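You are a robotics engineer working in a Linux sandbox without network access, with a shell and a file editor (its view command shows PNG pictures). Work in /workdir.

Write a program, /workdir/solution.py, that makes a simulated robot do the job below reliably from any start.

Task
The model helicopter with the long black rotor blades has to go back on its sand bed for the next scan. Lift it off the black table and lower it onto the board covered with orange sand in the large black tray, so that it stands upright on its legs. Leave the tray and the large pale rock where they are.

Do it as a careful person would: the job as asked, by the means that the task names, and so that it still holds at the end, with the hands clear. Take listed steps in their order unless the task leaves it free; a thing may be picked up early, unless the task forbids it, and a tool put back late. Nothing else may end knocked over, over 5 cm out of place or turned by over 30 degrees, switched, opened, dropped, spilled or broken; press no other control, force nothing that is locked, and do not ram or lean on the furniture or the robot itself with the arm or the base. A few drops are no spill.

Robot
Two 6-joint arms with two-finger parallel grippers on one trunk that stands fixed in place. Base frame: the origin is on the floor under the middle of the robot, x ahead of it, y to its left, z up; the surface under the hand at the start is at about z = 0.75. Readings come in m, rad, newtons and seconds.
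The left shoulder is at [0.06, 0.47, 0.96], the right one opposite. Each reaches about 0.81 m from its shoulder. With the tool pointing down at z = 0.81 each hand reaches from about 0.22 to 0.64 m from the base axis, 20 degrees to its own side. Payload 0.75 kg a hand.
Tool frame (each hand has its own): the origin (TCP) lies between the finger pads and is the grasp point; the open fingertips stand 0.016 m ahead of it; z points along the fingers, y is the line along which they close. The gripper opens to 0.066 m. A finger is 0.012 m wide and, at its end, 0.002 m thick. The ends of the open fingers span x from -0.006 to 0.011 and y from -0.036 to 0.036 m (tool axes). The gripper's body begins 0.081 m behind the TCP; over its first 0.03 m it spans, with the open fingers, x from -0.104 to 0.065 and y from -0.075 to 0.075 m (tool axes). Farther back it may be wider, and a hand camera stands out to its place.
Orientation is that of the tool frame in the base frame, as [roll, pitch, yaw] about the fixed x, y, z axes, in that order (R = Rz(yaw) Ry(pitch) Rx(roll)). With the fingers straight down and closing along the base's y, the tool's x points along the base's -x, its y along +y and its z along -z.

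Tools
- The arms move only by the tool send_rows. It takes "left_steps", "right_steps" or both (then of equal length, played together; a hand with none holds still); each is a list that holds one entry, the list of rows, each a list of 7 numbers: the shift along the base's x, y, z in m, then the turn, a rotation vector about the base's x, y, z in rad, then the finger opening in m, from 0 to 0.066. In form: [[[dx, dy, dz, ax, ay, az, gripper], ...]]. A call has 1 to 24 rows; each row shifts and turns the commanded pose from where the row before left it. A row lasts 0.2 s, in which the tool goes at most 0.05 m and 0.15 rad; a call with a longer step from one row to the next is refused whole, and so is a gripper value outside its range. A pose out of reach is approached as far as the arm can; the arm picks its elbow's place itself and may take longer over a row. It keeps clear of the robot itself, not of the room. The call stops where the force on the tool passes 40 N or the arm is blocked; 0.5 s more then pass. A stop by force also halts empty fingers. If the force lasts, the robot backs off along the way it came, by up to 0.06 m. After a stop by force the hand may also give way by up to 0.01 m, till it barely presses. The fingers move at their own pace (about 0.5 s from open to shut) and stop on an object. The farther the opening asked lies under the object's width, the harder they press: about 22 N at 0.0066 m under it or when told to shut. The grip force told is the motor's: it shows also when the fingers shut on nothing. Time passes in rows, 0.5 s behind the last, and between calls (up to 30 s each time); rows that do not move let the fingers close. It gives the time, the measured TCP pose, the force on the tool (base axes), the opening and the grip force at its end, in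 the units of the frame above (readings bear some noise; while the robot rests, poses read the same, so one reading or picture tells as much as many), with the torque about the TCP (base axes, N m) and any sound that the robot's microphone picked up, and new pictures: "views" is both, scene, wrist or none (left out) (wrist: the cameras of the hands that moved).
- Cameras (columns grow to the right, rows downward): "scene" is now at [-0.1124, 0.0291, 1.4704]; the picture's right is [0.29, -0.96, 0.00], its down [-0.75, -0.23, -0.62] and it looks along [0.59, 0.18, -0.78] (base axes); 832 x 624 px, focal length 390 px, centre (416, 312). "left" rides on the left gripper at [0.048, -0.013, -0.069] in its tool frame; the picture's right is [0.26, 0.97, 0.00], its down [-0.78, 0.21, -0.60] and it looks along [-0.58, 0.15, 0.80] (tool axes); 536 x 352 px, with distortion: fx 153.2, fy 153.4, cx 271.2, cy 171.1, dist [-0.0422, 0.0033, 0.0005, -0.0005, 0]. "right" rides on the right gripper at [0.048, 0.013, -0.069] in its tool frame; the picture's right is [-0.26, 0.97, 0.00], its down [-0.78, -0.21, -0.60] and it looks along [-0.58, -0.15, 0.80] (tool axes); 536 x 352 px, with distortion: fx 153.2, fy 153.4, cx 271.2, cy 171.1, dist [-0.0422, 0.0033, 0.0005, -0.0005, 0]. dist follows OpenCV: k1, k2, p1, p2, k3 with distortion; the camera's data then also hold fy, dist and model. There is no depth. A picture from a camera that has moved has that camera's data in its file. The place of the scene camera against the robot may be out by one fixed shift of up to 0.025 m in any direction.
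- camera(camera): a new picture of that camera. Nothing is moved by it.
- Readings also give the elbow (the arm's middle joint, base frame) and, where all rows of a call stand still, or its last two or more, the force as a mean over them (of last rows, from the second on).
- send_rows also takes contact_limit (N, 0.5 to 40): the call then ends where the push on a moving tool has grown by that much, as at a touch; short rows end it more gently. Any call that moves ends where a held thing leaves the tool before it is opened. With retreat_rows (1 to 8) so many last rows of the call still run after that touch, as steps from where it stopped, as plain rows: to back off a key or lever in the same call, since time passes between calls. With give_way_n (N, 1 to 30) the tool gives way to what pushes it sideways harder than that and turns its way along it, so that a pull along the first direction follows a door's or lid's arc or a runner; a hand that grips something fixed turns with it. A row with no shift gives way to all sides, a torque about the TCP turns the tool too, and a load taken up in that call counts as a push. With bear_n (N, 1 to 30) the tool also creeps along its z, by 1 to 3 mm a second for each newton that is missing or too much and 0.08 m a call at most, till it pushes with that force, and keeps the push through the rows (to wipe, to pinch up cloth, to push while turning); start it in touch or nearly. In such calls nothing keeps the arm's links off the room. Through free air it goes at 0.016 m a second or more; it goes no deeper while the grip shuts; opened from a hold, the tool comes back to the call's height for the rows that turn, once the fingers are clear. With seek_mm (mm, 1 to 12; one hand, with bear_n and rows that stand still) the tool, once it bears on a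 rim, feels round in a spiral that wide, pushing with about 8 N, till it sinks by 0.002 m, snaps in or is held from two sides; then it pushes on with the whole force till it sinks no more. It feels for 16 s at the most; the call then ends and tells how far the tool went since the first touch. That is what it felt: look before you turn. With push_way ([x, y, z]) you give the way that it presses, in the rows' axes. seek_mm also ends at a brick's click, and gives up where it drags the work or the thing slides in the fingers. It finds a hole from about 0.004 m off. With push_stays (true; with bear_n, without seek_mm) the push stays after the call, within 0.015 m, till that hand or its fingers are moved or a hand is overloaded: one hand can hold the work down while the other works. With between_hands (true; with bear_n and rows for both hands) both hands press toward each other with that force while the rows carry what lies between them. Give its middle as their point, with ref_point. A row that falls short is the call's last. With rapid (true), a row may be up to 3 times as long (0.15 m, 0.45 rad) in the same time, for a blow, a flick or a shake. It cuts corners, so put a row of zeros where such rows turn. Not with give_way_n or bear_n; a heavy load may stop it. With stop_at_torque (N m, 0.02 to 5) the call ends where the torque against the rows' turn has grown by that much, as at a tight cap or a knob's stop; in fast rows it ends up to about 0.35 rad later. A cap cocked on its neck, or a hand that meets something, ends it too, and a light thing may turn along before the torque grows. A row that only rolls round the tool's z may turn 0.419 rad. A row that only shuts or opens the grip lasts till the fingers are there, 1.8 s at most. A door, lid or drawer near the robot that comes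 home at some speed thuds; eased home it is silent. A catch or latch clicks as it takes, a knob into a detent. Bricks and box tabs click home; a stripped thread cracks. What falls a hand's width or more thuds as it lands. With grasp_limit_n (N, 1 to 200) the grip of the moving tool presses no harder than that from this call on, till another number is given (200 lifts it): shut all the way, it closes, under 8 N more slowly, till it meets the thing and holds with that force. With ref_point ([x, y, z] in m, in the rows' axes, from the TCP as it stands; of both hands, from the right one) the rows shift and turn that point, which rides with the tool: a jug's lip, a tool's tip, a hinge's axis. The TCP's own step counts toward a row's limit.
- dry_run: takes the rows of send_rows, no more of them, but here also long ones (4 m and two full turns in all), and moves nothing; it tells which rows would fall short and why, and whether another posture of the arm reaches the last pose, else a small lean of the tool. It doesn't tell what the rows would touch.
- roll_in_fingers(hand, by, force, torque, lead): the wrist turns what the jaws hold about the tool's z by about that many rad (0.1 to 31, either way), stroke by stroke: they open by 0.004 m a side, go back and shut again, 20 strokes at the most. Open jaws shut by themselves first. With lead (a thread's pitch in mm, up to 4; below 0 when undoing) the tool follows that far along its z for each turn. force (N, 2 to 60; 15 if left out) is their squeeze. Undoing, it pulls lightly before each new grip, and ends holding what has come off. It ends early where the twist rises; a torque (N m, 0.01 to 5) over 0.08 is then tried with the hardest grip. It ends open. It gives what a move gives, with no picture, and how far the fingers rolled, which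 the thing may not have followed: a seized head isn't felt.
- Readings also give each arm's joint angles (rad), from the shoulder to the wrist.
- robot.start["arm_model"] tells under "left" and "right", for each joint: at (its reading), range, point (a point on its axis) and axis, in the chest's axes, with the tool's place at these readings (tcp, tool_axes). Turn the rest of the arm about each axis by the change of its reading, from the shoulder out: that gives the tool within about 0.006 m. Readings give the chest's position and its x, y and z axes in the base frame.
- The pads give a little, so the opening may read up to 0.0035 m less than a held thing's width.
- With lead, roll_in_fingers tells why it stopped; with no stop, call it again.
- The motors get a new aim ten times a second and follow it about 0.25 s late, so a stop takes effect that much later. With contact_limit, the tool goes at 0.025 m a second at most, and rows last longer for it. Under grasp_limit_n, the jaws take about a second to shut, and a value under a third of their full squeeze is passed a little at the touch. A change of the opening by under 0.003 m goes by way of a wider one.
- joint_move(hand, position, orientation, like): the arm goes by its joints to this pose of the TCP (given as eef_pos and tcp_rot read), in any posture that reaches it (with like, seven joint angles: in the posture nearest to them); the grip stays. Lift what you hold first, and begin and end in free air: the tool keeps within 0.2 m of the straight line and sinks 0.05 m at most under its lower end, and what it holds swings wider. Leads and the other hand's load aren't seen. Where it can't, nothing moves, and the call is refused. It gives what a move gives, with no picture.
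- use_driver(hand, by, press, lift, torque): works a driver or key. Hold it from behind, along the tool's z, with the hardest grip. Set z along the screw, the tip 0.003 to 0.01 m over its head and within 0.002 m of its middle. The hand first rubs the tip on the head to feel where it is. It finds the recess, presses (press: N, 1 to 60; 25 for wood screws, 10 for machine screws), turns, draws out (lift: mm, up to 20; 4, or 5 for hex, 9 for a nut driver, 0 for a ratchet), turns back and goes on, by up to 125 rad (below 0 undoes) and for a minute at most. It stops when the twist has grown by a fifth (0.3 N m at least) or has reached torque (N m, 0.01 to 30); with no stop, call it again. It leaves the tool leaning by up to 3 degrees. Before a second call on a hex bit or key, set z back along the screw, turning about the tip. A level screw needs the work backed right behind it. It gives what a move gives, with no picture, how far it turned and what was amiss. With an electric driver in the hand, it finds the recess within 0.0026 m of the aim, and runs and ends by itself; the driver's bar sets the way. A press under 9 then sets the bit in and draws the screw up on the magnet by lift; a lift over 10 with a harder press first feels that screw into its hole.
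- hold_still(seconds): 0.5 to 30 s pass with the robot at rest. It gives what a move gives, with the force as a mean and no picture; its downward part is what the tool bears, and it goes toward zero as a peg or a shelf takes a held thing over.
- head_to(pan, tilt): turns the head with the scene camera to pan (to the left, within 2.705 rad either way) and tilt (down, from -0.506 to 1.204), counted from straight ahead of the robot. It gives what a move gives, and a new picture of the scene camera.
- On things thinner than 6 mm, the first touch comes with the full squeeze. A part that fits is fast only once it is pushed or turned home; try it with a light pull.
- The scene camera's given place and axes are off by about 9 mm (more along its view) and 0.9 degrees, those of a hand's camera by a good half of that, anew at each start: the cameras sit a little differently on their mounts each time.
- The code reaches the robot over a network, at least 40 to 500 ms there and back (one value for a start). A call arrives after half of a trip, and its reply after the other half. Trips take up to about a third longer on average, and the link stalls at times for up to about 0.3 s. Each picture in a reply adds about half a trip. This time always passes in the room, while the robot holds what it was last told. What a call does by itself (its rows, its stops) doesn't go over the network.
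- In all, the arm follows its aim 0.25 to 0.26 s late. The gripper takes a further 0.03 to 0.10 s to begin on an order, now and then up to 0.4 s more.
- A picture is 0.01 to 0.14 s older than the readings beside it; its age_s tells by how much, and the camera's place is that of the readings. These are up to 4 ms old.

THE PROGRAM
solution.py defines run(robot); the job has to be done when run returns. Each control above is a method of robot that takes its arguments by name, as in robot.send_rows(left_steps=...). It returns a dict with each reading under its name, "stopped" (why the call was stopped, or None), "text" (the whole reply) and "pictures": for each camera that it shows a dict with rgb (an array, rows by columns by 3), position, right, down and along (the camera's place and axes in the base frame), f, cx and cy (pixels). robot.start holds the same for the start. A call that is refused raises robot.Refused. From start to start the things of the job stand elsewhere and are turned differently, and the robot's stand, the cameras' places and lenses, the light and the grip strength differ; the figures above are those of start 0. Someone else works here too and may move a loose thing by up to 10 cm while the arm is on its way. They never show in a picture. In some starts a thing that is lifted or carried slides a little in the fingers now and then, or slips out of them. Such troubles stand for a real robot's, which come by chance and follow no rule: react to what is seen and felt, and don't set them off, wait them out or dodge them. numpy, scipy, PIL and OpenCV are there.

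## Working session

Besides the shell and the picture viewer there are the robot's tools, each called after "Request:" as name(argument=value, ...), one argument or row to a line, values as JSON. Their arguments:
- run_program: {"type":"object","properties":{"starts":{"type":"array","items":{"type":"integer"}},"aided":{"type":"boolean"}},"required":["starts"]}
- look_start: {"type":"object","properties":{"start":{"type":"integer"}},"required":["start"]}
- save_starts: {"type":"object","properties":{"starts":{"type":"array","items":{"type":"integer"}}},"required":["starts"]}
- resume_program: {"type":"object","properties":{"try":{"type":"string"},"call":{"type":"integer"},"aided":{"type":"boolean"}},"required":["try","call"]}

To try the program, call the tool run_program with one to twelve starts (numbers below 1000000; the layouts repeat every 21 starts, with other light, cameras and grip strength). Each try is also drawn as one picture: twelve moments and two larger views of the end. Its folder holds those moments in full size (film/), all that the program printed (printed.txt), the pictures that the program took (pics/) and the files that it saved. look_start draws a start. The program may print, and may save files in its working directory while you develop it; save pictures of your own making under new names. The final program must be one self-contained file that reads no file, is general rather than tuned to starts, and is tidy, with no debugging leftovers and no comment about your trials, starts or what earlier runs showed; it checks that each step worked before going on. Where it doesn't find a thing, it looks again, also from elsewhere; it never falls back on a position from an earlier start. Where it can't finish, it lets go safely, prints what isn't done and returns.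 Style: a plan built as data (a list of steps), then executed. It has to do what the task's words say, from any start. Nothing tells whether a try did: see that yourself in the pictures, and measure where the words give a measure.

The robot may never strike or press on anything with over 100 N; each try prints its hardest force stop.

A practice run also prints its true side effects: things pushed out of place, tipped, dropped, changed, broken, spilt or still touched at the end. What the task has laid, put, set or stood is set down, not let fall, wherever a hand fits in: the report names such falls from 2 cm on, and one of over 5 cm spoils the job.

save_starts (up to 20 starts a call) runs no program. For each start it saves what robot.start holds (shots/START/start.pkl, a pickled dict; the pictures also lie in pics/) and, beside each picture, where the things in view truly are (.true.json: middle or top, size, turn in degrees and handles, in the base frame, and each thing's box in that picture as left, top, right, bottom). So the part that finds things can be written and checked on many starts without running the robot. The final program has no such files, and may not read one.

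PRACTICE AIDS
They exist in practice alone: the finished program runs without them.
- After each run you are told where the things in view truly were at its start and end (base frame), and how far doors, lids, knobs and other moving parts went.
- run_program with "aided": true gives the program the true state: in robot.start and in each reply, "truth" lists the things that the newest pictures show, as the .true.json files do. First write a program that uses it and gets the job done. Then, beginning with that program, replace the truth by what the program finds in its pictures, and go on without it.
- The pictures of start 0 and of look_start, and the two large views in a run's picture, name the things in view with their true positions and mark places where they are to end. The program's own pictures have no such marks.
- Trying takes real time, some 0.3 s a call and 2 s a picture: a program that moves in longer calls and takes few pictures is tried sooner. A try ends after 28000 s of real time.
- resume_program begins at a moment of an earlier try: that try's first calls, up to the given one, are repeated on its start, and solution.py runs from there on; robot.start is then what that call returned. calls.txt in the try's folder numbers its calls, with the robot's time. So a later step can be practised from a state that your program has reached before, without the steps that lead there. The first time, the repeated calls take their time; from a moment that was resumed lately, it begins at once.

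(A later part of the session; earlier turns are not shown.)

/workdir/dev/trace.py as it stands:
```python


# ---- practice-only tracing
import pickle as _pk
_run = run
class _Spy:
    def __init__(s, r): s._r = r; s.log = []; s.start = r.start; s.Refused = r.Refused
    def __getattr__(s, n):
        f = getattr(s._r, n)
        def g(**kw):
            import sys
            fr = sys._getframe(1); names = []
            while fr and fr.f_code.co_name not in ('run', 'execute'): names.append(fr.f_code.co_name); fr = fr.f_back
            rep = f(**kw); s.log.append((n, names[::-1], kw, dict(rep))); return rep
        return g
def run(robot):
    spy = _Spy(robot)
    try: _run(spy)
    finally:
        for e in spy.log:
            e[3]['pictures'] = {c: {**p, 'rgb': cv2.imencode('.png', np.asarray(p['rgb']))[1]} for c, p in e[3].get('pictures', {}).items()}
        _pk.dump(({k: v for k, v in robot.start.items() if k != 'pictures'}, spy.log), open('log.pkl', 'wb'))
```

Request:
run_program(
  starts=[8409,9460,10511,11562,12613,13664,14715,15767,16818,17869,18920,19954],
)

```text
start 8409: the program ran to its end; ended at 99 s after 50 calls; force stops 0; side effects: none; picture: runs/020_start8409/film.png
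truly, at the start (base frame, m): model helicopter middle [0.536, 0.323, 0.869], turned 107.0 degrees; sandy wooden board top [0.607, -0.094, 0.767], turned -91.0 degrees; tape strip middle [0.329, 0.025, 0.75], turned -90.0 degrees; lens flap middle [0.349, -0.341, 0.9], turned to 170.0 degrees (shut 0.0, open 170.0); sand scoop middle [0.515, 0.78, 0.771], turned -87.0 degrees; tape strip middle [0.413, 0.117, 0.75], turned 0.0 degrees; wooden board middle [0.607, -0.094, 0.768], turned -91.0 degrees; black tray middle [0.607, -0.094, 0.772], turned -91.0 degrees; zoom ring middle [0.358, -0.39, 0.8], turned to 0.0 degrees (shut 0.0, open 70.0)
truly, at the end (base frame, m): model helicopter middle [0.604, -0.096, 0.892], turned 90.0 degrees; sandy wooden board top [0.607, -0.094, 0.767], turned -91.0 degrees; mode dial middle [0.33, -0.462, 0.844], turned to 0.0 degrees (shut 0.0, open 120.0); lens flap middle [0.349, -0.341, 0.9], turned to 170.0 degrees (shut 0.0, open 170.0); shutter button middle [0.4, -0.425, 0.839], slid to -0.0 (shut 0.0, open 0.002); battery lid middle [0.433, -0.43, 0.827], turned to -0.0 degrees (shut 0.0, open 110.0); camera middle [0.376, -0.412, 0.804], turned -170.0 degrees; zoom ring middle [0.358, -0.39, 0.8], turned to 0.0 degrees (shut 0.0, open 70.0)
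truly, parts that move: lens flap turns from 0 (shut) to 170 (open) degrees: 170 at the start, 170 to 170 on the way, 170 at the end; zoom ring turns from 0 (shut) to 70 (open) degrees: 0 at the start, 0 to 0 on the way, 0 at the end; mode dial turns from 0 (shut) to 120 (open) degrees: 0 at the start, 0 to 0 on the way, 0 at the end; battery lid turns from 0 (shut) to 110 (open) degrees: -0 at the start, -0 to -0 on the way, -0 at the end; battery lid latch slides from 0 (shut) to 14 (open) mm: 0 at the start, 0 to 0 on the way, 0 at the end; upper rotor turns from 0 (shut) to 360 (open) degrees: 0 at the start, -3 to 0 on the way, -2.7 at the end; lower rotor turns from 0 (shut) to 360 (open) degrees: -0 at the start, -0 to 3 on the way, 2.7 at the end; camera power switch slides from 0 (shut) to 10 (open) mm: 0 at the start, 0 to 0 on the way, 0 at the end
Done: it stands with its feet 38 mm inside the sand's edge, leaning by 0.7 degrees.

start 9460: the program ran to its end; ended at 88 s after 51 calls; force stops 0; side effects: none; picture: runs/020_start9460/film.png
truly, at the start (base frame, m): model helicopter middle [0.432, 0.373, 0.869], turned -84.0 degrees; sandy wooden board top [0.557, -0.044, 0.767], turned -91.0 degrees; upper rotor middle [0.441, 0.367, 0.927], turned to 0.0 degrees (shut 0.0, open 360.0); camera power switch middle [0.358, -0.41, 0.843], slid to 0.0 (shut 0.0, open 0.01); lower rotor middle [0.438, 0.369, 0.897], turned to -0.0 degrees (shut 0.0, open 360.0); shutter button middle [0.35, -0.375, 0.839], slid to -0.0 (shut 0.0, open 0.002); battery lid middle [0.383, -0.38, 0.827], turned to -0.0 degrees (shut 0.0, open 110.0); mode dial middle [0.28, -0.412, 0.844], turned to 0.0 degrees (shut 0.0, open 120.0); lens flap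 middle [0.299, -0.291, 0.9], turned to 170.0 degrees (shut 0.0, open 170.0); battery lid latch middle [0.404, -0.369, 0.806], slid to 0.0 (shut 0.0, open 0.014); camera middle [0.326, -0.362, 0.804], turned -170.0 degrees; zoom ring middle [0.308, -0.34, 0.8], turned to 0.0 degrees (shut 0.0, open 70.0); tape strip middle [0.363, 0.167, 0.75], turned 0.0 degrees; large rock middle [0.7, -0.373, 0.783], turned -90.0 degrees; tape strip middle [0.279, 0.075, 0.75], turned -90.0 degrees
truly, at the end (base frame, m): model helicopter middle [0.564, -0.044, 0.893], turned -180.0 degrees; sandy wooden board top [0.557, -0.044, 0.767], turned -91.0 degrees; mode dial middle [0.28, -0.412, 0.844], turned to 0.0 degrees (shut 0.0, open 120.0); camera power switch middle [0.358, -0.41, 0.843], slid to 0.0 (shut 0.0, open 0.01); lens flap middle [0.299, -0.291, 0.9], turned to 170.0 degrees (shut 0.0, open 170.0); shutter button middle [0.35, -0.375, 0.839], slid to -0.0 (shut 0.0, open 0.002); battery lid middle [0.383, -0.38, 0.827], turned to -0.0 degrees (shut 0.0, open 110.0); camera middle [0.326, -0.362, 0.804], turned -170.0 degrees; zoom ring middle [0.308, -0.34, 0.8], turned to 0.0 degrees (shut 0.0, open 70.0)
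truly, parts that move: upper rotor turns from 0 (shut) to 360 (open) degrees: 0 at the start, -4.4 to 0.3 on the way, -4 at the end; camera power switch slides from 0 (shut) to 10 (open) mm: 0 at the start, 0 to 0 on the way, 0 at the end; lower rotor turns from 0 (shut) to 360 (open) degrees: -0 at the start, -0.3 to 4.4 on the way, 3.9 at the end; shutter button slides from 0 (shut) to 2 (open) mm: -0 at the start, -0 to -0 on the way, -0 at the end; battery lid turns from 0 (shut) to 110 (open) degrees: -0 at the start, -0 to -0 on the way, -0 at the end; mode dial turns from 0 (shut) to 120 (open) degrees: 0 at the start, 0 to 0 on the way, 0 at the end; lens flap turns from 0 (shut) to 170 (open) degrees: 170 at the start, 170 to 170 on the way, 170 at the end; battery lid latch slides from 0 (shut) to 14 (open) mm: 0 at the start, 0 to 0 on the way, 0 at the end
Done: it stands with its feet 37 mm inside the sand's edge, leaning by 1.4 degrees.

start 10511: the program ran to its end; ended at 104 s after 49 calls; force stops 0; side effects: none; picture: runs/020_start10511/film.png
truly, at the start (base frame, m): model helicopter middle [0.493, 0.307, 0.87], turned 180.0 degrees; sandy wooden board top [0.607, -0.044, 0.767], turned -91.0 degrees; upper rotor middle [0.486, 0.299, 0.928], turned to 0.0 degrees (shut 0.0, open 360.0); lower rotor middle [0.489, 0.302, 0.897], turned to -0.0 degrees (shut 0.0, open 360.0); lens flap middle [0.349, -0.291, 0.9], turned to 170.0 degrees (shut 0.0, open 170.0); tape strip middle [0.329, 0.075, 0.75], turned -90.0 degrees; tape strip middle [0.413, 0.167, 0.75], turned 0.0 degrees; zoom ring middle [0.358, -0.34, 0.8], turned to 0.0 degrees (shut 0.0, open 70.0); wooden board middle [0.607, -0.044, 0.768], turned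 -91.0 degrees; black tray middle [0.607, -0.044, 0.772], turned -91.0 degrees; shutter button middle [0.4, -0.375, 0.839], slid to -0.0 (shut 0.0, open 0.002); battery lid middle [0.433, -0.38, 0.827], turned to -0.0 degrees (shut 0.0, open 110.0); camera middle [0.376, -0.362, 0.804], turned -170.0 degrees; battery lid latch middle [0.454, -0.369, 0.806], slid to 0.0 (shut 0.0, open 0.014); mode dial middle [0.33, -0.412, 0.844], turned to 0.0 degrees (shut 0.0, open 120.0); camera power switch middle [0.408, -0.41, 0.843], slid to 0.0 (shut 0.0, open 0.01)
truly, at the end (base frame, m): model helicopter middle [0.61, -0.046, 0.893], turned 180.0 degrees; sandy wooden board top [0.607, -0.044, 0.767], turned -91.0 degrees; mode dial middle [0.33, -0.412, 0.844], turned to 0.0 degrees (shut 0.0, open 120.0); lens flap middle [0.349, -0.291, 0.9], turned to 170.0 degrees (shut 0.0, open 170.0); camera power switch middle [0.408, -0.41, 0.843], slid to 0.0 (shut 0.0, open 0.01); shutter button middle [0.4, -0.375, 0.839], slid to -0.0 (shut 0.0, open 0.002); battery lid middle [0.433, -0.38, 0.827], turned to -0.0 degrees (shut 0.0, open 110.0); camera middle [0.376, -0.362, 0.804], turned -170.0 degrees; zoom ring middle [0.358, -0.34, 0.8], turned to 0.0 degrees (shut 0.0, open 70.0)
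truly, parts that move: upper rotor turns from 0 (shut) to 360 (open) degrees: 0 at the start, -36.8 to 0 on the way, -36.2 at the end; lower rotor turns from 0 (shut) to 360 (open) degrees: -0 at the start, -8.7 to 0.2 on the way, -7.1 at the end; lens flap turns from 0 (shut) to 170 (open) degrees: 170 at the start, 170 to 170 on the way, 170 at the end; zoom ring turns from 0 (shut) to 70 (open) degrees: 0 at the start, 0 to 0 on the way, 0 at the end; shutter button slides from 0 (shut) to 2 (open) mm: -0 at the start, -0 to -0 on the way, -0 at the end; battery lid turns from 0 (shut) to 110 (open) degrees: -0 at the start, -0 to -0 on the way, -0 at the end; battery lid latch slides from 0 (shut) to 14 (open) mm: 0 at the start, 0 to 0 on the way, 0 at the end; mode dial turns from 0 (shut) to 120 (open) degrees: 0 at the start, 0 to 0 on the way, 0 at the end
Done: it stands with its feet 38 mm inside the sand's edge, leaning by 1.2 degrees.

start 11562: the program ran to its end; ended at 103 s after 51 calls; force stops 0; side effects: none; picture: runs/020_start11562/film.png
truly, at the start (base frame, m): model helicopter middle [0.473, 0.303, 0.869], turned -179.0 degrees; sandy wooden board top [0.507, -0.094, 0.767], turned -91.0 degrees; upper rotor middle [0.466, 0.294, 0.927], turned to 0.0 degrees (shut 0.0, open 360.0); lower rotor middle [0.469, 0.298, 0.897], turned to -0.0 degrees (shut 0.0, open 360.0); tape strip middle [0.23, 0.024, 0.75], turned -90.0 degrees; wooden board middle [0.507, -0.094, 0.768], turned -91.0 degrees; black tray middle [0.507, -0.094, 0.772], turned -91.0 degrees; tape strip middle [0.313, 0.117, 0.75], turned 0.0 degrees; lens flap middle [0.249, -0.341, 0.9], turned to 170.0 degrees (shut 0.0, open 170.0); zoom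 ring middle [0.258, -0.39, 0.8], turned to 0.0 degrees (shut 0.0, open 70.0); shutter button middle [0.3, -0.425, 0.839], slid to -0.0 (shut 0.0, open 0.002); battery lid latch middle [0.354, -0.419, 0.806], slid to 0.0 (shut 0.0, open 0.014); battery lid middle [0.332, -0.43, 0.827], turned to -0.0 degrees (shut 0.0, open 110.0); camera middle [0.276, -0.412, 0.804], turned -170.0 degrees; camera power switch middle [0.308, -0.461, 0.843], slid to 0.0 (shut 0.0, open 0.01)
truly, at the end (base frame, m): model helicopter middle [0.512, -0.094, 0.892], turned -180.0 degrees; sandy wooden board top [0.507, -0.094, 0.767], turned -91.0 degrees; lens flap middle [0.249, -0.341, 0.9], turned to 170.0 degrees (shut 0.0, open 170.0); camera power switch middle [0.308, -0.461, 0.843], slid to 0.0 (shut 0.0, open 0.01); mode dial middle [0.23, -0.462, 0.844], turned to 0.0 degrees (shut 0.0, open 120.0); shutter button middle [0.3, -0.425, 0.839], slid to -0.0 (shut 0.0, open 0.002); battery lid middle [0.332, -0.43, 0.827], turned to -0.0 degrees (shut 0.0, open 110.0); camera middle [0.276, -0.412, 0.804], turned -170.0 degrees; battery lid latch middle [0.354, -0.419, 0.806], slid to 0.0 (shut 0.0, open 0.014); zoom ring middle [0.258, -0.39, 0.8], turned to 0.0 degrees (shut 0.0, open 70.0)
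truly, parts that move: upper rotor turns from 0 (shut) to 360 (open) degrees: 0 at the start, -0.5 to 0 on the way, -0.4 at the end; lower rotor turns from 0 (shut) to 360 (open) degrees: -0 at the start, -0 to 0.5 on the way, 0.3 at the end; lens flap turns from 0 (shut) to 170 (open) degrees: 170 at the start, 170 to 170 on the way, 170 at the end; zoom ring turns from 0 (shut) to 70 (open) degrees: 0 at the start, 0 to 0 on the way, 0 at the end; shutter button slides from 0 (shut) to 2 (open) mm: -0 at the start, -0 to -0 on the way, -0 at the end; battery lid latch slides from 0 (shut) to 14 (open) mm: 0 at the start, 0 to 0 on the way, 0 at the end; battery lid turns from 0 (shut) to 110 (open) degrees: -0 at the start, -0 to -0 on the way, -0 at the end; camera power switch slides from 0 (shut) to 10 (open) mm: 0 at the start, 0 to 0 on the way, 0 at the end
Done: it stands with its feet 39 mm inside the sand's edge, leaning by 0.6 degrees.

start 12613: the program ran to its end; ended at 87 s after 48 calls; force stops 0; side effects: none; picture: runs/020_start12613/film.png
truly, at the start (base frame, m): model helicopter middle [0.383, 0.354, 0.869], turned 157.0 degrees; sandy wooden board top [0.557, -0.044, 0.767], turned -91.0 degrees; upper rotor middle [0.373, 0.349, 0.927], turned to 0.0 degrees (shut 0.0, open 360.0); lower rotor middle [0.377, 0.351, 0.897], turned to -0.0 degrees (shut 0.0, open 360.0); lens flap middle [0.299, -0.291, 0.9], turned to 170.0 degrees (shut 0.0, open 170.0); tape strip middle [0.28, 0.074, 0.75], turned -90.0 degrees; wooden board middle [0.557, -0.044, 0.768], turned -91.0 degrees; black tray middle [0.557, -0.044, 0.772], turned -91.0 degrees; tape strip middle [0.363, 0.167, 0.75], turned 0.0 degrees; zoom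 ring middle [0.308, -0.34, 0.8], turned to 0.0 degrees (shut 0.0, open 70.0); shutter button middle [0.35, -0.375, 0.839], slid to -0.0 (shut 0.0, open 0.002); battery lid middle [0.382, -0.38, 0.827], turned to -0.0 degrees (shut 0.0, open 110.0); battery lid latch middle [0.404, -0.369, 0.806], slid to 0.0 (shut 0.0, open 0.014); camera middle [0.326, -0.362, 0.804], turned -170.0 degrees; camera power switch middle [0.358, -0.411, 0.843], slid to 0.0 (shut 0.0, open 0.01); mode dial middle [0.28, -0.412, 0.844], turned to 0.0 degrees (shut 0.0, open 120.0)
truly, at the end (base frame, m): model helicopter middle [0.567, -0.049, 0.893], turned 180.0 degrees; sandy wooden board top [0.557, -0.044, 0.767], turned -91.0 degrees; mode dial middle [0.28, -0.412, 0.844], turned to 0.0 degrees (shut 0.0, open 120.0); lens flap middle [0.299, -0.291, 0.9], turned to 170.0 degrees (shut 0.0, open 170.0); shutter button middle [0.35, -0.375, 0.839], slid to -0.0 (shut 0.0, open 0.002); battery lid middle [0.382, -0.38, 0.827], turned to -0.0 degrees (shut 0.0, open 110.0); camera middle [0.326, -0.362, 0.804], turned -170.0 degrees; zoom ring middle [0.308, -0.34, 0.8], turned to 0.0 degrees (shut 0.0, open 70.0)
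truly, parts that move: upper rotor turns from 0 (shut) to 360 (open) degrees: 0 at the start, -0.2 to 0.6 on the way, 0.6 at the end; lower rotor turns from 0 (shut) to 360 (open) degrees: -0 at the start, -0.7 to 0.2 on the way, -0.7 at the end; lens flap turns from 0 (shut) to 170 (open) degrees: 170 at the start, 170 to 170 on the way, 170 at the end; zoom ring turns from 0 (shut) to 70 (open) degrees: 0 at the start, 0 to 0 on the way, 0 at the end; shutter button slides from 0 (shut) to 2 (open) mm: -0 at the start, -0 to -0 on the way, -0 at the end; battery lid turns from 0 (shut) to 110 (open) degrees: -0 at the start, -0 to -0 on the way, -0 at the end; battery lid latch slides from 0 (shut) to 14 (open) mm: 0 at the start, 0 to 0 on the way, 0 at the end; camera power switch slides from 0 (shut) to 10 (open) mm: 0 at the start, 0 to 0 on the way, 0 at the end
Done: it stands with its feet 39 mm inside the sand's edge, leaning by 0.8 degrees.

start 13664: the program ran to its end; ended at 88 s after 49 calls; force stops 0; side effects: none; picture: runs/020_start13664/film.png
truly, at the start (base frame, m): model helicopter middle [0.403, 0.291, 0.869], turned -19.0 degrees; sandy wooden board top [0.557, -0.094, 0.767], turned -91.0 degrees; upper rotor middle [0.412, 0.297, 0.927], turned to 0.0 degrees (shut 0.0, open 360.0); lower rotor middle [0.409, 0.295, 0.897], turned to -0.0 degrees (shut 0.0, open 360.0); tape strip middle [0.279, 0.025, 0.75], turned -90.0 degrees; lens flap middle [0.299, -0.341, 0.9], turned to 170.0 degrees (shut 0.0, open 170.0); tape strip middle [0.363, 0.117, 0.75], turned 0.0 degrees; wooden board middle [0.557, -0.094, 0.768], turned -91.0 degrees; black tray middle [0.557, -0.094, 0.772], turned -91.0 degrees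; zoom ring middle [0.308, -0.39, 0.8], turned to 0.0 degrees (shut 0.0, open 70.0); shutter button middle [0.35, -0.425, 0.839], slid to -0.0 (shut 0.0, open 0.002)
truly, at the end (base frame, m): model helicopter middle [0.557, -0.094, 0.894], turned -1.0 degrees; sandy wooden board top [0.557, -0.094, 0.767], turned -91.0 degrees; lens flap middle [0.299, -0.341, 0.9], turned to 170.0 degrees (shut 0.0, open 170.0); mode dial middle [0.28, -0.462, 0.844], turned to 0.0 degrees (shut 0.0, open 120.0); camera power switch middle [0.358, -0.46, 0.843], slid to 0.0 (shut 0.0, open 0.01); shutter button middle [0.35, -0.425, 0.839], slid to -0.0 (shut 0.0, open 0.002); battery lid middle [0.383, -0.43, 0.827], turned to -0.0 degrees (shut 0.0, open 110.0); camera middle [0.326, -0.412, 0.804], turned -170.0 degrees; zoom ring middle [0.308, -0.39, 0.8], turned to 0.0 degrees (shut 0.0, open 70.0); battery lid latch middle [0.404, -0.419, 0.806], slid to 0.0 (shut 0.0, open 0.014)
truly, parts that move: upper rotor turns from 0 (shut) to 360 (open) degrees: 0 at the start, -0.1 to 0.4 on the way, 0.2 at the end; lower rotor turns from 0 (shut) to 360 (open) degrees: -0 at the start, -0.4 to -0 on the way, -0.3 at the end; lens flap turns from 0 (shut) to 170 (open) degrees: 170 at the start, 170 to 170 on the way, 170 at the end; zoom ring turns from 0 (shut) to 70 (open) degrees: 0 at the start, 0 to 0 on the way, 0 at the end; shutter button slides from 0 (shut) to 2 (open) mm: -0 at the start, -0 to -0 on the way, -0 at the end; mode dial turns from 0 (shut) to 120 (open) degrees: 0 at the start, 0 to 0 on the way, 0 at the end; camera power switch slides from 0 (shut) to 10 (open) mm: 0 at the start, 0 to 0 on the way, 0 at the end; battery lid turns from 0 (shut) to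 110 (open) degrees: -0 at the start, -0 to -0 on the way, -0 at the end
Done: it stands with its feet 39 mm inside the sand's edge, leaning by 1.5 degrees.

start 14715: the program ran to its end; ended at 108 s after 54 calls; force stops 0; side effects: none; picture: runs/020_start14715/film.png
truly, at the start (base frame, m): model helicopter middle [0.557, 0.335, 0.869], turned 132.0 degrees; sandy wooden board top [0.557, -0.094, 0.767], turned -91.0 degrees; upper rotor middle [0.546, 0.334, 0.927], turned to 0.0 degrees (shut 0.0, open 360.0); lens flap middle [0.299, -0.341, 0.9], turned to 170.0 degrees (shut 0.0, open 170.0); lower rotor middle [0.55, 0.335, 0.897], turned to -0.0 degrees (shut 0.0, open 360.0); tape strip middle [0.279, 0.025, 0.75], turned -90.0 degrees; wooden board middle [0.557, -0.094, 0.768], turned -91.0 degrees; black tray middle [0.557, -0.094, 0.772], turned -91.0 degrees; tape strip middle [0.363, 0.117, 0.75], turned 0.0 degrees; zoom ring middle [0.308, -0.39, 0.8], turned to 0.0 degrees (shut 0.0, open 70.0); shutter button middle [0.35, -0.425, 0.839], slid to -0.0 (shut 0.0, open 0.002); battery lid middle [0.383, -0.43, 0.827], turned to -0.0 degrees (shut 0.0, open 110.0); battery lid latch middle [0.404, -0.419, 0.806], slid to 0.0 (shut 0.0, open 0.014); camera middle [0.326, -0.412, 0.804], turned -170.0 degrees; camera power switch middle [0.358, -0.46, 0.843], slid to 0.0 (shut 0.0, open 0.01); mode dial middle [0.28, -0.462, 0.844], turned to 0.0 degrees (shut 0.0, open 120.0)
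truly, at the end (base frame, m): model helicopter middle [0.553, -0.094, 0.893], turned 89.0 degrees; sandy wooden board top [0.557, -0.094, 0.767], turned -91.0 degrees; lens flap middle [0.299, -0.341, 0.9], turned to 170.0 degrees (shut 0.0, open 170.0); mode dial middle [0.28, -0.462, 0.844], turned to 0.0 degrees (shut 0.0, open 120.0); camera power switch middle [0.358, -0.46, 0.843], slid to 0.0 (shut 0.0, open 0.01); shutter button middle [0.35, -0.425, 0.839], slid to -0.0 (shut 0.0, open 0.002); battery lid middle [0.383, -0.43, 0.827], turned to -0.0 degrees (shut 0.0, open 110.0); camera middle [0.326, -0.412, 0.804], turned -170.0 degrees; zoom ring middle [0.308, -0.39, 0.8], turned to 0.0 degrees (shut 0.0, open 70.0)
truly, parts that move: upper rotor turns from 0 (shut) to 360 (open) degrees: 0 at the start, -2.1 to 0 on the way, -2 at the end; lens flap turns from 0 (shut) to 170 (open) degrees: 170 at the start, 170 to 170 on the way, 170 at the end; lower rotor turns from 0 (shut) to 360 (open) degrees: -0 at the start, -0 to 2.3 on the way, 2.2 at the end; zoom ring turns from 0 (shut) to 70 (open) degrees: 0 at the start, 0 to 0 on the way, 0 at the end; shutter button slides from 0 (shut) to 2 (open) mm: -0 at the start, -0 to -0 on the way, -0 at the end; battery lid turns from 0 (shut) to 110 (open) degrees: -0 at the start, -0 to -0 on the way, -0 at the end; battery lid latch slides from 0 (shut) to 14 (open) mm: 0 at the start, 0 to 0 on the way, 0 at the end; camera power switch slides from 0 (shut) to 10 (open) mm: 0 at the start, 0 to 0 on the way, 0 at the end
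Could not measure its panel against the hand: it found no way there; nothing moved
Done: it stands with its feet 38 mm inside the sand's edge, leaning by 1.7 degrees.

start 15767: the program ran to its end; ended at 101 s after 49 calls; force stops 0; side effects: none; picture: runs/020_start15767/film.png
truly, at the start (base frame, m): model helicopter middle [0.432, 0.343, 0.869], turned 174.0 degrees; sandy wooden board top [0.557, -0.044, 0.767], turned -91.0 degrees; upper rotor middle [0.424, 0.335, 0.927], turned to 0.0 degrees (shut 0.0, open 360.0); lower rotor middle [0.427, 0.338, 0.897], turned to -0.0 degrees (shut 0.0, open 360.0); lens flap middle [0.299, -0.291, 0.9], turned to 170.0 degrees (shut 0.0, open 170.0); tape strip middle [0.279, 0.075, 0.75], turned -90.0 degrees; tape strip middle [0.363, 0.167, 0.75], turned 0.0 degrees; wooden board middle [0.557, -0.044, 0.768], turned -91.0 degrees; black tray middle [0.557, -0.044, 0.772], turned -91.0 degrees; zoom ring middle [0.308, -0.34, 0.8], turned to 0.0 degrees (shut 0.0, open 70.0); shutter button middle [0.35, -0.375, 0.839], slid to -0.0 (shut 0.0, open 0.002); battery lid middle [0.383, -0.38, 0.827], turned to -0.0 degrees (shut 0.0, open 110.0); camera middle [0.326, -0.362, 0.804], turned -170.0 degrees; battery lid latch middle [0.404, -0.369, 0.806], slid to 0.0 (shut 0.0, open 0.014); mode dial middle [0.28, -0.412, 0.844], turned to 0.0 degrees (shut 0.0, open 120.0); camera power switch middle [0.358, -0.41, 0.843], slid to 0.0 (shut 0.0, open 0.01)
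truly, at the end (base frame, m): model helicopter middle [0.563, -0.046, 0.893], turned 179.0 degrees; sandy wooden board top [0.557, -0.044, 0.767], turned -91.0 degrees; mode dial middle [0.28, -0.412, 0.844], turned to 0.0 degrees (shut 0.0, open 120.0); camera power switch middle [0.358, -0.41, 0.843], slid to 0.0 (shut 0.0, open 0.01); lens flap middle [0.299, -0.291, 0.9], turned to 170.0 degrees (shut 0.0, open 170.0); shutter button middle [0.35, -0.375, 0.839], slid to -0.0 (shut 0.0, open 0.002); battery lid middle [0.383, -0.38, 0.827], turned to -0.0 degrees (shut 0.0, open 110.0); camera middle [0.326, -0.362, 0.804], turned -170.0 degrees; zoom ring middle [0.308, -0.34, 0.8], turned to 0.0 degrees (shut 0.0, open 70.0)
truly, parts that move: upper rotor turns from 0 (shut) to 360 (open) degrees: 0 at the start, -0.2 to 0.2 on the way, 0.1 at the end; lower rotor turns from 0 (shut) to 360 (open) degrees: -0 at the start, -0.2 to 0.2 on the way, -0.2 at the end; lens flap turns from 0 (shut) to 170 (open) degrees: 170 at the start, 170 to 170 on the way, 170 at the end; zoom ring turns from 0 (shut) to 70 (open) degrees: 0 at the start, 0 to 0 on the way, 0 at the end; shutter button slides from 0 (shut) to 2 (open) mm: -0 at the start, -0 to -0 on the way, -0 at the end; battery lid turns from 0 (shut) to 110 (open) degrees: -0 at the start, -0 to -0 on the way, -0 at the end; battery lid latch slides from 0 (shut) to 14 (open) mm: 0 at the start, 0 to 0 on the way, 0 at the end; mode dial turns from 0 (shut) to 120 (open) degrees: 0 at the start, 0 to 0 on the way, 0 at the end
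Done: it stands with its feet 39 mm inside the sand's edge, leaning by 1.1 degrees.

start 16818: the program ran to its end; ended at 77 s after 47 calls; force stops 0; side effects: none; picture: runs/020_start16818/film.png
truly, at the start (base frame, m): model helicopter middle [0.447, 0.315, 0.87], turned -176.0 degrees; sandy wooden board top [0.557, -0.044, 0.767], turned -91.0 degrees; camera power switch middle [0.358, -0.41, 0.843], slid to 0.0 (shut 0.0, open 0.01); upper rotor middle [0.44, 0.306, 0.928], turned to -0.2 degrees (shut 0.0, open 360.0); shutter button middle [0.35, -0.375, 0.839], slid to -0.0 (shut 0.0, open 0.002); battery lid middle [0.383, -0.38, 0.827], turned to -0.0 degrees (shut 0.0, open 110.0); mode dial middle [0.28, -0.412, 0.844], turned to 0.0 degrees (shut 0.0, open 120.0); lower rotor middle [0.443, 0.31, 0.897], turned to -1.8 degrees (shut 0.0, open 360.0); lens flap middle [0.299, -0.291, 0.9], turned to 170.0 degrees (shut 0.0, open 170.0); battery lid latch middle [0.404, -0.369, 0.806], slid to 0.0 (shut 0.0, open 0.014); camera middle [0.326, -0.362, 0.804], turned -170.0 degrees; zoom ring middle [0.308, -0.34, 0.8], turned to 0.0 degrees (shut 0.0, open 70.0); large rock middle [0.7, -0.373, 0.783], turned -90.0 degrees; tape strip middle [0.363, 0.167, 0.75], turned 0.0 degrees
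truly, at the end (base frame, m): model helicopter middle [0.56, -0.04, 0.894], turned 180.0 degrees; sandy wooden board top [0.557, -0.044, 0.767], turned -91.0 degrees; mode dial middle [0.28, -0.412, 0.844], turned to 0.0 degrees (shut 0.0, open 120.0); lens flap middle [0.299, -0.291, 0.9], turned to 170.0 degrees (shut 0.0, open 170.0); shutter button middle [0.35, -0.375, 0.839], slid to -0.0 (shut 0.0, open 0.002); battery lid middle [0.383, -0.38, 0.827], turned to -0.0 degrees (shut 0.0, open 110.0); camera middle [0.326, -0.362, 0.804], turned -170.0 degrees; zoom ring middle [0.308, -0.34, 0.8], turned to 0.0 degrees (shut 0.0, open 70.0)
truly, parts that move: camera power switch slides from 0 (shut) to 10 (open) mm: 0 at the start, 0 to 0 on the way, 0 at the end; upper rotor turns from 0 (shut) to 360 (open) degrees: -0.2 at the start, -1.2 to -0.2 on the way, -1.2 at the end; shutter button slides from 0 (shut) to 2 (open) mm: -0 at the start, -0 to -0 on the way, -0 at the end; battery lid turns from 0 (shut) to 110 (open) degrees: -0 at the start, -0 to -0 on the way, -0 at the end; mode dial turns from 0 (shut) to 120 (open) degrees: 0 at the start, 0 to 0 on the way, 0 at the end; lower rotor turns from 0 (shut) to 360 (open) degrees: -1.8 at the start, -1.9 to -0.8 on the way, -0.9 at the end; lens flap turns from 0 (shut) to 170 (open) degrees: 170 at the start, 170 to 170 on the way, 170 at the end; battery lid latch slides from 0 (shut) to 14 (open) mm: 0 at the start, 0 to 0 on the way, 0 at the end
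Done: it stands with its feet 33 mm inside the sand's edge, leaning by 1.7 degrees.

start 17869: the program ran to its end; ended at 100 s after 52 calls; force stops 0; side effects: none; picture: runs/020_start17869/film.png
truly, at the start (base frame, m): model helicopter middle [0.422, 0.323, 0.869], turned -52.0 degrees; sandy wooden board top [0.557, -0.094, 0.767], turned -91.0 degrees; upper rotor middle [0.433, 0.323, 0.927], turned to 0.0 degrees (shut 0.0, open 360.0); lower rotor middle [0.429, 0.323, 0.897], turned to -0.0 degrees (shut 0.0, open 360.0); lens flap middle [0.299, -0.341, 0.9], turned to 170.0 degrees (shut 0.0, open 170.0); tape strip middle [0.28, 0.024, 0.75], turned -90.0 degrees; wooden board middle [0.557, -0.094, 0.768], turned -91.0 degrees; black tray middle [0.557, -0.094, 0.772], turned -91.0 degrees; tape strip middle [0.363, 0.117, 0.75], turned 0.0 degrees; zoom ring middle [0.308, -0.39, 0.8], turned to 0.0 degrees (shut 0.0, open 70.0); shutter button middle [0.35, -0.425, 0.839], slid to -0.0 (shut 0.0, open 0.002); battery lid middle [0.382, -0.43, 0.827], turned to -0.0 degrees (shut 0.0, open 110.0); battery lid latch middle [0.404, -0.419, 0.806], slid to 0.0 (shut 0.0, open 0.014); camera middle [0.326, -0.412, 0.804], turned -170.0 degrees; camera power switch middle [0.358, -0.461, 0.843], slid to 0.0 (shut 0.0, open 0.01); mode dial middle [0.28, -0.462, 0.844], turned to 0.0 degrees (shut 0.0, open 120.0)
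truly, at the end (base frame, m): model helicopter middle [0.546, -0.082, 0.893], turned -91.0 degrees; sandy wooden board top [0.557, -0.094, 0.767], turned -91.0 degrees; lens flap middle [0.299, -0.341, 0.9], turned to 170.0 degrees (shut 0.0, open 170.0); mode dial middle [0.28, -0.462, 0.844], turned to 0.0 degrees (shut 0.0, open 120.0); camera power switch middle [0.358, -0.461, 0.843], slid to 0.0 (shut 0.0, open 0.01); shutter button middle [0.35, -0.425, 0.839], slid to -0.0 (shut 0.0, open 0.002); battery lid middle [0.382, -0.43, 0.827], turned to -0.0 degrees (shut 0.0, open 110.0); camera middle [0.326, -0.412, 0.804], turned -170.0 degrees; zoom ring middle [0.308, -0.39, 0.8], turned to 0.0 degrees (shut 0.0, open 70.0)
truly, parts that move: upper rotor turns from 0 (shut) to 360 (open) degrees: 0 at the start, -0.4 to 1.1 on the way, 0.1 at the end; lower rotor turns from 0 (shut) to 360 (open) degrees: -0 at the start, -1 to 0.4 on the way, -0.1 at the end; lens flap turns from 0 (shut) to 170 (open) degrees: 170 at the start, 170 to 170 on the way, 170 at the end; zoom ring turns from 0 (shut) to 70 (open) degrees: 0 at the start, 0 to 0 on the way, 0 at the end; shutter button slides from 0 (shut) to 2 (open) mm: -0 at the start, -0 to -0 on the way, -0 at the end; battery lid turns from 0 (shut) to 110 (open) degrees: -0 at the start, -0 to -0 on the way, -0 at the end; battery lid latch slides from 0 (shut) to 14 (open) mm: 0 at the start, 0 to 0 on the way, 0 at the end; camera power switch slides from 0 (shut) to 10 (open) mm: 0 at the start, 0 to 0 on the way, 0 at the end
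Done: it stands with its feet 28 mm inside the sand's edge, leaning by 1.0 degrees.

start 18920: the program ran to its end; ended at 93 s after 50 calls; force stops 0; side effects: none; picture: runs/020_start18920/film.png
truly, at the start (base frame, m): model helicopter middle [0.407, 0.262, 0.869], turned -58.0 degrees; sandy wooden board top [0.557, -0.144, 0.767], turned -91.0 degrees; upper rotor middle [0.418, 0.261, 0.927], turned to 0.0 degrees (shut 0.0, open 360.0); lower rotor middle [0.414, 0.261, 0.897], turned to -0.0 degrees (shut 0.0, open 360.0); tape strip middle [0.279, -0.026, 0.75], turned -90.0 degrees; tape strip middle [0.363, 0.067, 0.75], turned 0.0 degrees; lens flap middle [0.299, -0.391, 0.9], turned to 170.0 degrees (shut 0.0, open 170.0); wooden board middle [0.557, -0.144, 0.768], turned -91.0 degrees; black tray middle [0.557, -0.144, 0.772], turned -91.0 degrees
truly, at the end (base frame, m): model helicopter middle [0.543, -0.135, 0.892], turned -88.0 degrees; lens flap middle [0.299, -0.391, 0.9], turned to 170.0 degrees (shut 0.0, open 170.0); mode dial middle [0.28, -0.512, 0.844], turned to 0.0 degrees (shut 0.0, open 120.0); camera power switch middle [0.357, -0.511, 0.843], slid to 0.0 (shut 0.0, open 0.01); shutter button middle [0.35, -0.475, 0.839], slid to -0.0 (shut 0.0, open 0.002); battery lid middle [0.382, -0.48, 0.827], turned to -0.0 degrees (shut 0.0, open 110.0); camera middle [0.326, -0.462, 0.804], turned -170.0 degrees; zoom ring middle [0.308, -0.44, 0.8], turned to 0.0 degrees (shut 0.0, open 70.0)
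truly, parts that move: upper rotor turns from 0 (shut) to 360 (open) degrees: 0 at the start, -2.1 to 0 on the way, -2 at the end; lower rotor turns from 0 (shut) to 360 (open) degrees: -0 at the start, -0 to 2.2 on the way, 2.1 at the end; lens flap turns from 0 (shut) to 170 (open) degrees: 170 at the start, 170 to 170 on the way, 170 at the end; shutter button slides from 0 (shut) to 2 (open) mm: -0 at the start, -0 to -0 on the way, -0 at the end; zoom ring turns from 0 (shut) to 70 (open) degrees: 0 at the start, 0 to 0 on the way, 0 at the end; mode dial turns from 0 (shut) to 120 (open) degrees: 0 at the start, 0 to 0 on the way, 0 at the end; camera power switch slides from 0 (shut) to 10 (open) mm: 0 at the start, 0 to 0 on the way, 0 at the end; battery lid turns from 0 (shut) to 110 (open) degrees: -0 at the start, -0 to -0 on the way, -0 at the end
Done: it stands with its feet 28 mm inside the sand's edge, leaning by 0.7 degrees.

start 19954: the program ran to its end; ended at 120 s after 69 calls; force stops 3, the hardest at 40 N; side effects: none; picture: runs/020_start19954/film.png
truly, at the start (base frame, m): model helicopter middle [0.533, 0.289, 0.869], turned -32.0 degrees; sandy wooden board top [0.557, -0.144, 0.767], turned -91.0 degrees; upper rotor middle [0.543, 0.293, 0.927], turned to 0.0 degrees (shut 0.0, open 360.0); lower rotor middle [0.539, 0.291, 0.897], turned to -0.0 degrees (shut 0.0, open 360.0); tape strip middle [0.279, -0.025, 0.75], turned -90.0 degrees; tape strip middle [0.363, 0.067, 0.75], turned 0.0 degrees; lens flap middle [0.299, -0.391, 0.9], turned to 170.0 degrees (shut 0.0, open 170.0); wooden board middle [0.557, -0.144, 0.768], turned -91.0 degrees; black tray middle [0.557, -0.144, 0.772], turned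 -91.0 degrees; zoom ring middle [0.308, -0.44, 0.8], turned to 0.0 degrees (shut 0.0, open 70.0); shutter button middle [0.35, -0.475, 0.839], slid to -0.0 (shut 0.0, open 0.002); battery lid middle [0.383, -0.48, 0.827], turned to -0.0 degrees (shut 0.0, open 110.0); battery lid latch middle [0.404, -0.469, 0.806], slid to 0.0 (shut 0.0, open 0.014); camera middle [0.326, -0.462, 0.804], turned -170.0 degrees; camera power switch middle [0.358, -0.51, 0.843], slid to 0.0 (shut 0.0, open 0.01); mode dial middle [0.28, -0.512, 0.844], turned to 0.0 degrees (shut 0.0, open 120.0)
truly, at the end (base frame, m): model helicopter middle [0.535, -0.134, 0.893], turned -88.0 degrees; lens flap middle [0.299, -0.391, 0.9], turned to 170.0 degrees (shut 0.0, open 170.0); mode dial middle [0.28, -0.512, 0.844], turned to 0.0 degrees (shut 0.0, open 120.0); camera power switch middle [0.358, -0.51, 0.843], slid to 0.0 (shut 0.0, open 0.01); shutter button middle [0.35, -0.475, 0.839], slid to -0.0 (shut 0.0, open 0.002); battery lid middle [0.383, -0.48, 0.827], turned to -0.0 degrees (shut 0.0, open 110.0); camera middle [0.326, -0.462, 0.804], turned -170.0 degrees; zoom ring middle [0.308, -0.44, 0.8], turned to 0.0 degrees (shut 0.0, open 70.0)
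truly, parts that move: upper rotor turns from 0 (shut) to 360 (open) degrees: 0 at the start, -2.3 to 0.5 on the way, -1.9 at the end; lower rotor turns from 0 (shut) to 360 (open) degrees: -0 at the start, -0.2 to 2.5 on the way, 2.2 at the end; lens flap turns from 0 (shut) to 170 (open) degrees: 170 at the start, 170 to 170 on the way, 170 at the end; zoom ring turns from 0 (shut) to 70 (open) degrees: 0 at the start, 0 to 0 on the way, 0 at the end; shutter button slides from 0 (shut) to 2 (open) mm: -0 at the start, -0 to -0 on the way, -0 at the end; battery lid turns from 0 (shut) to 110 (open) degrees: -0 at the start, -0 to -0 on the way, -0 at the end; battery lid latch slides from 0 (shut) to 14 (open) mm: 0 at the start, 0 to 0 on the way, 0 at the end; camera power switch slides from 0 (shut) to 10 (open) mm: 0 at the start, 0 to 0 on the way, 0 at the end
Could not square it to the sand: the left hand stopped in row 5 (left hand): the force on the tool passed its limit at 40 N (the readings are from after the stop); the commanded pose is now the measured one
Could not lift it: the left hand stopped in row 5 (left hand): the force on the tool passed its limit at 40 N (the readings are from after the stop); the commanded pose is now the measured one
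Could not carry it over the tray: the left hand stopped in row 4 (left hand): the force on the tool passed its limit at 40 N (the readings are from after the stop); the commanded pose is now the measured one
Done: it stands with its feet 23 mm inside the sand's edge, leaning by 0.7 degrees.
```

View /workdir/runs/020_start19954/film.png

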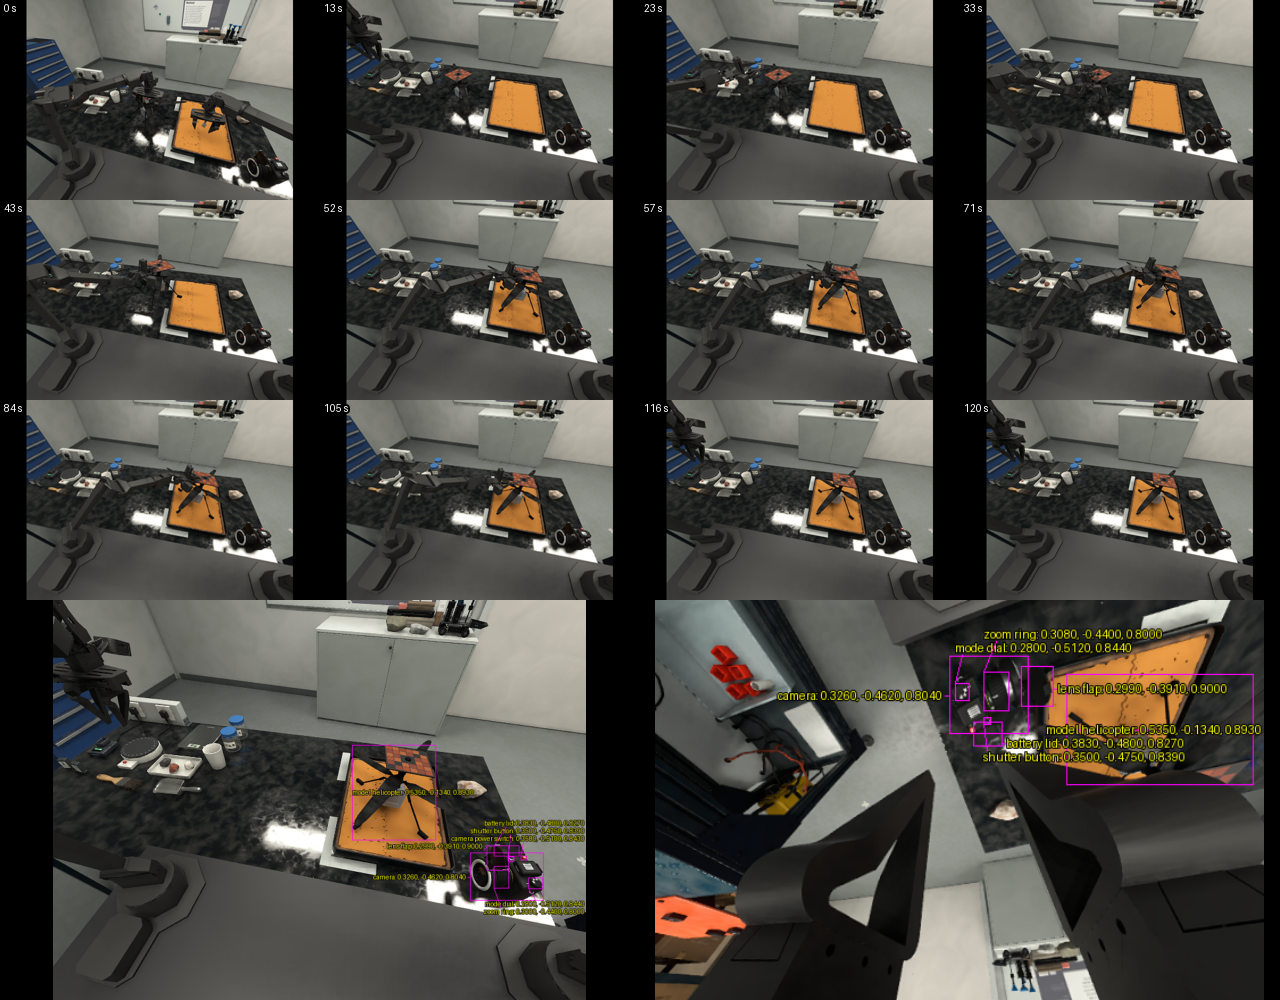

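```bash
cd /workdir; cp dev/main.py dev/main_v3.py; cat dev/main.py dev/trace.py > solution.py; cat dev/show.py
```

```text
import sys,pickle,numpy as np
from scipy.spatial.transform import Rotation as Rot
np.set_printoptions(precision=3,suppress=True,linewidth=200)
st,log=pickle.load(open(sys.argv[1]+'/log.pkl','rb'))
a=int(sys.argv[2]) if len(sys.argv)>2 else 0; b=int(sys.argv[3]) if len(sys.argv)>3 else 999
for i,(n,names,kw,r) in enumerate(log,1):
    if not a<=i<=b: continue
    T={t['name']:t for t in r.get('truth',[])}
    h=T.get('model helicopter'); u=T.get('upper rotor'); l=T.get('lower rotor')
    tr='' if not h or not r.get('pictures') else f"H{h['centre']} y{h['yaw']:.0f} t{h['tilt']} f{h['foot_top_z'][0]} r{u and u['now']},{l and l['now']}"
    if 'left_eef_pos' not in r:
        if tr: print(i,names[0],'cam',kw.get('camera'),tr)
        continue
    if 'right_steps' in kw: continue
    nr=len(kw['left_steps'][0]) if 'left_steps' in kw else n
    print(i,names[0],nr,r['time_s'],r['stopped'] or '',r['left_eef_pos'],'F',r['left_ft_force'],'w',r['left_grip_width'],r['left_grip_force'],np.round(np.delete(r['left_joint angles'],2),2).tolist() if '-q' in sys.argv else '',tr,*[f'{k}={v}' for k,v in r.items() if 'sound' in k])
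```

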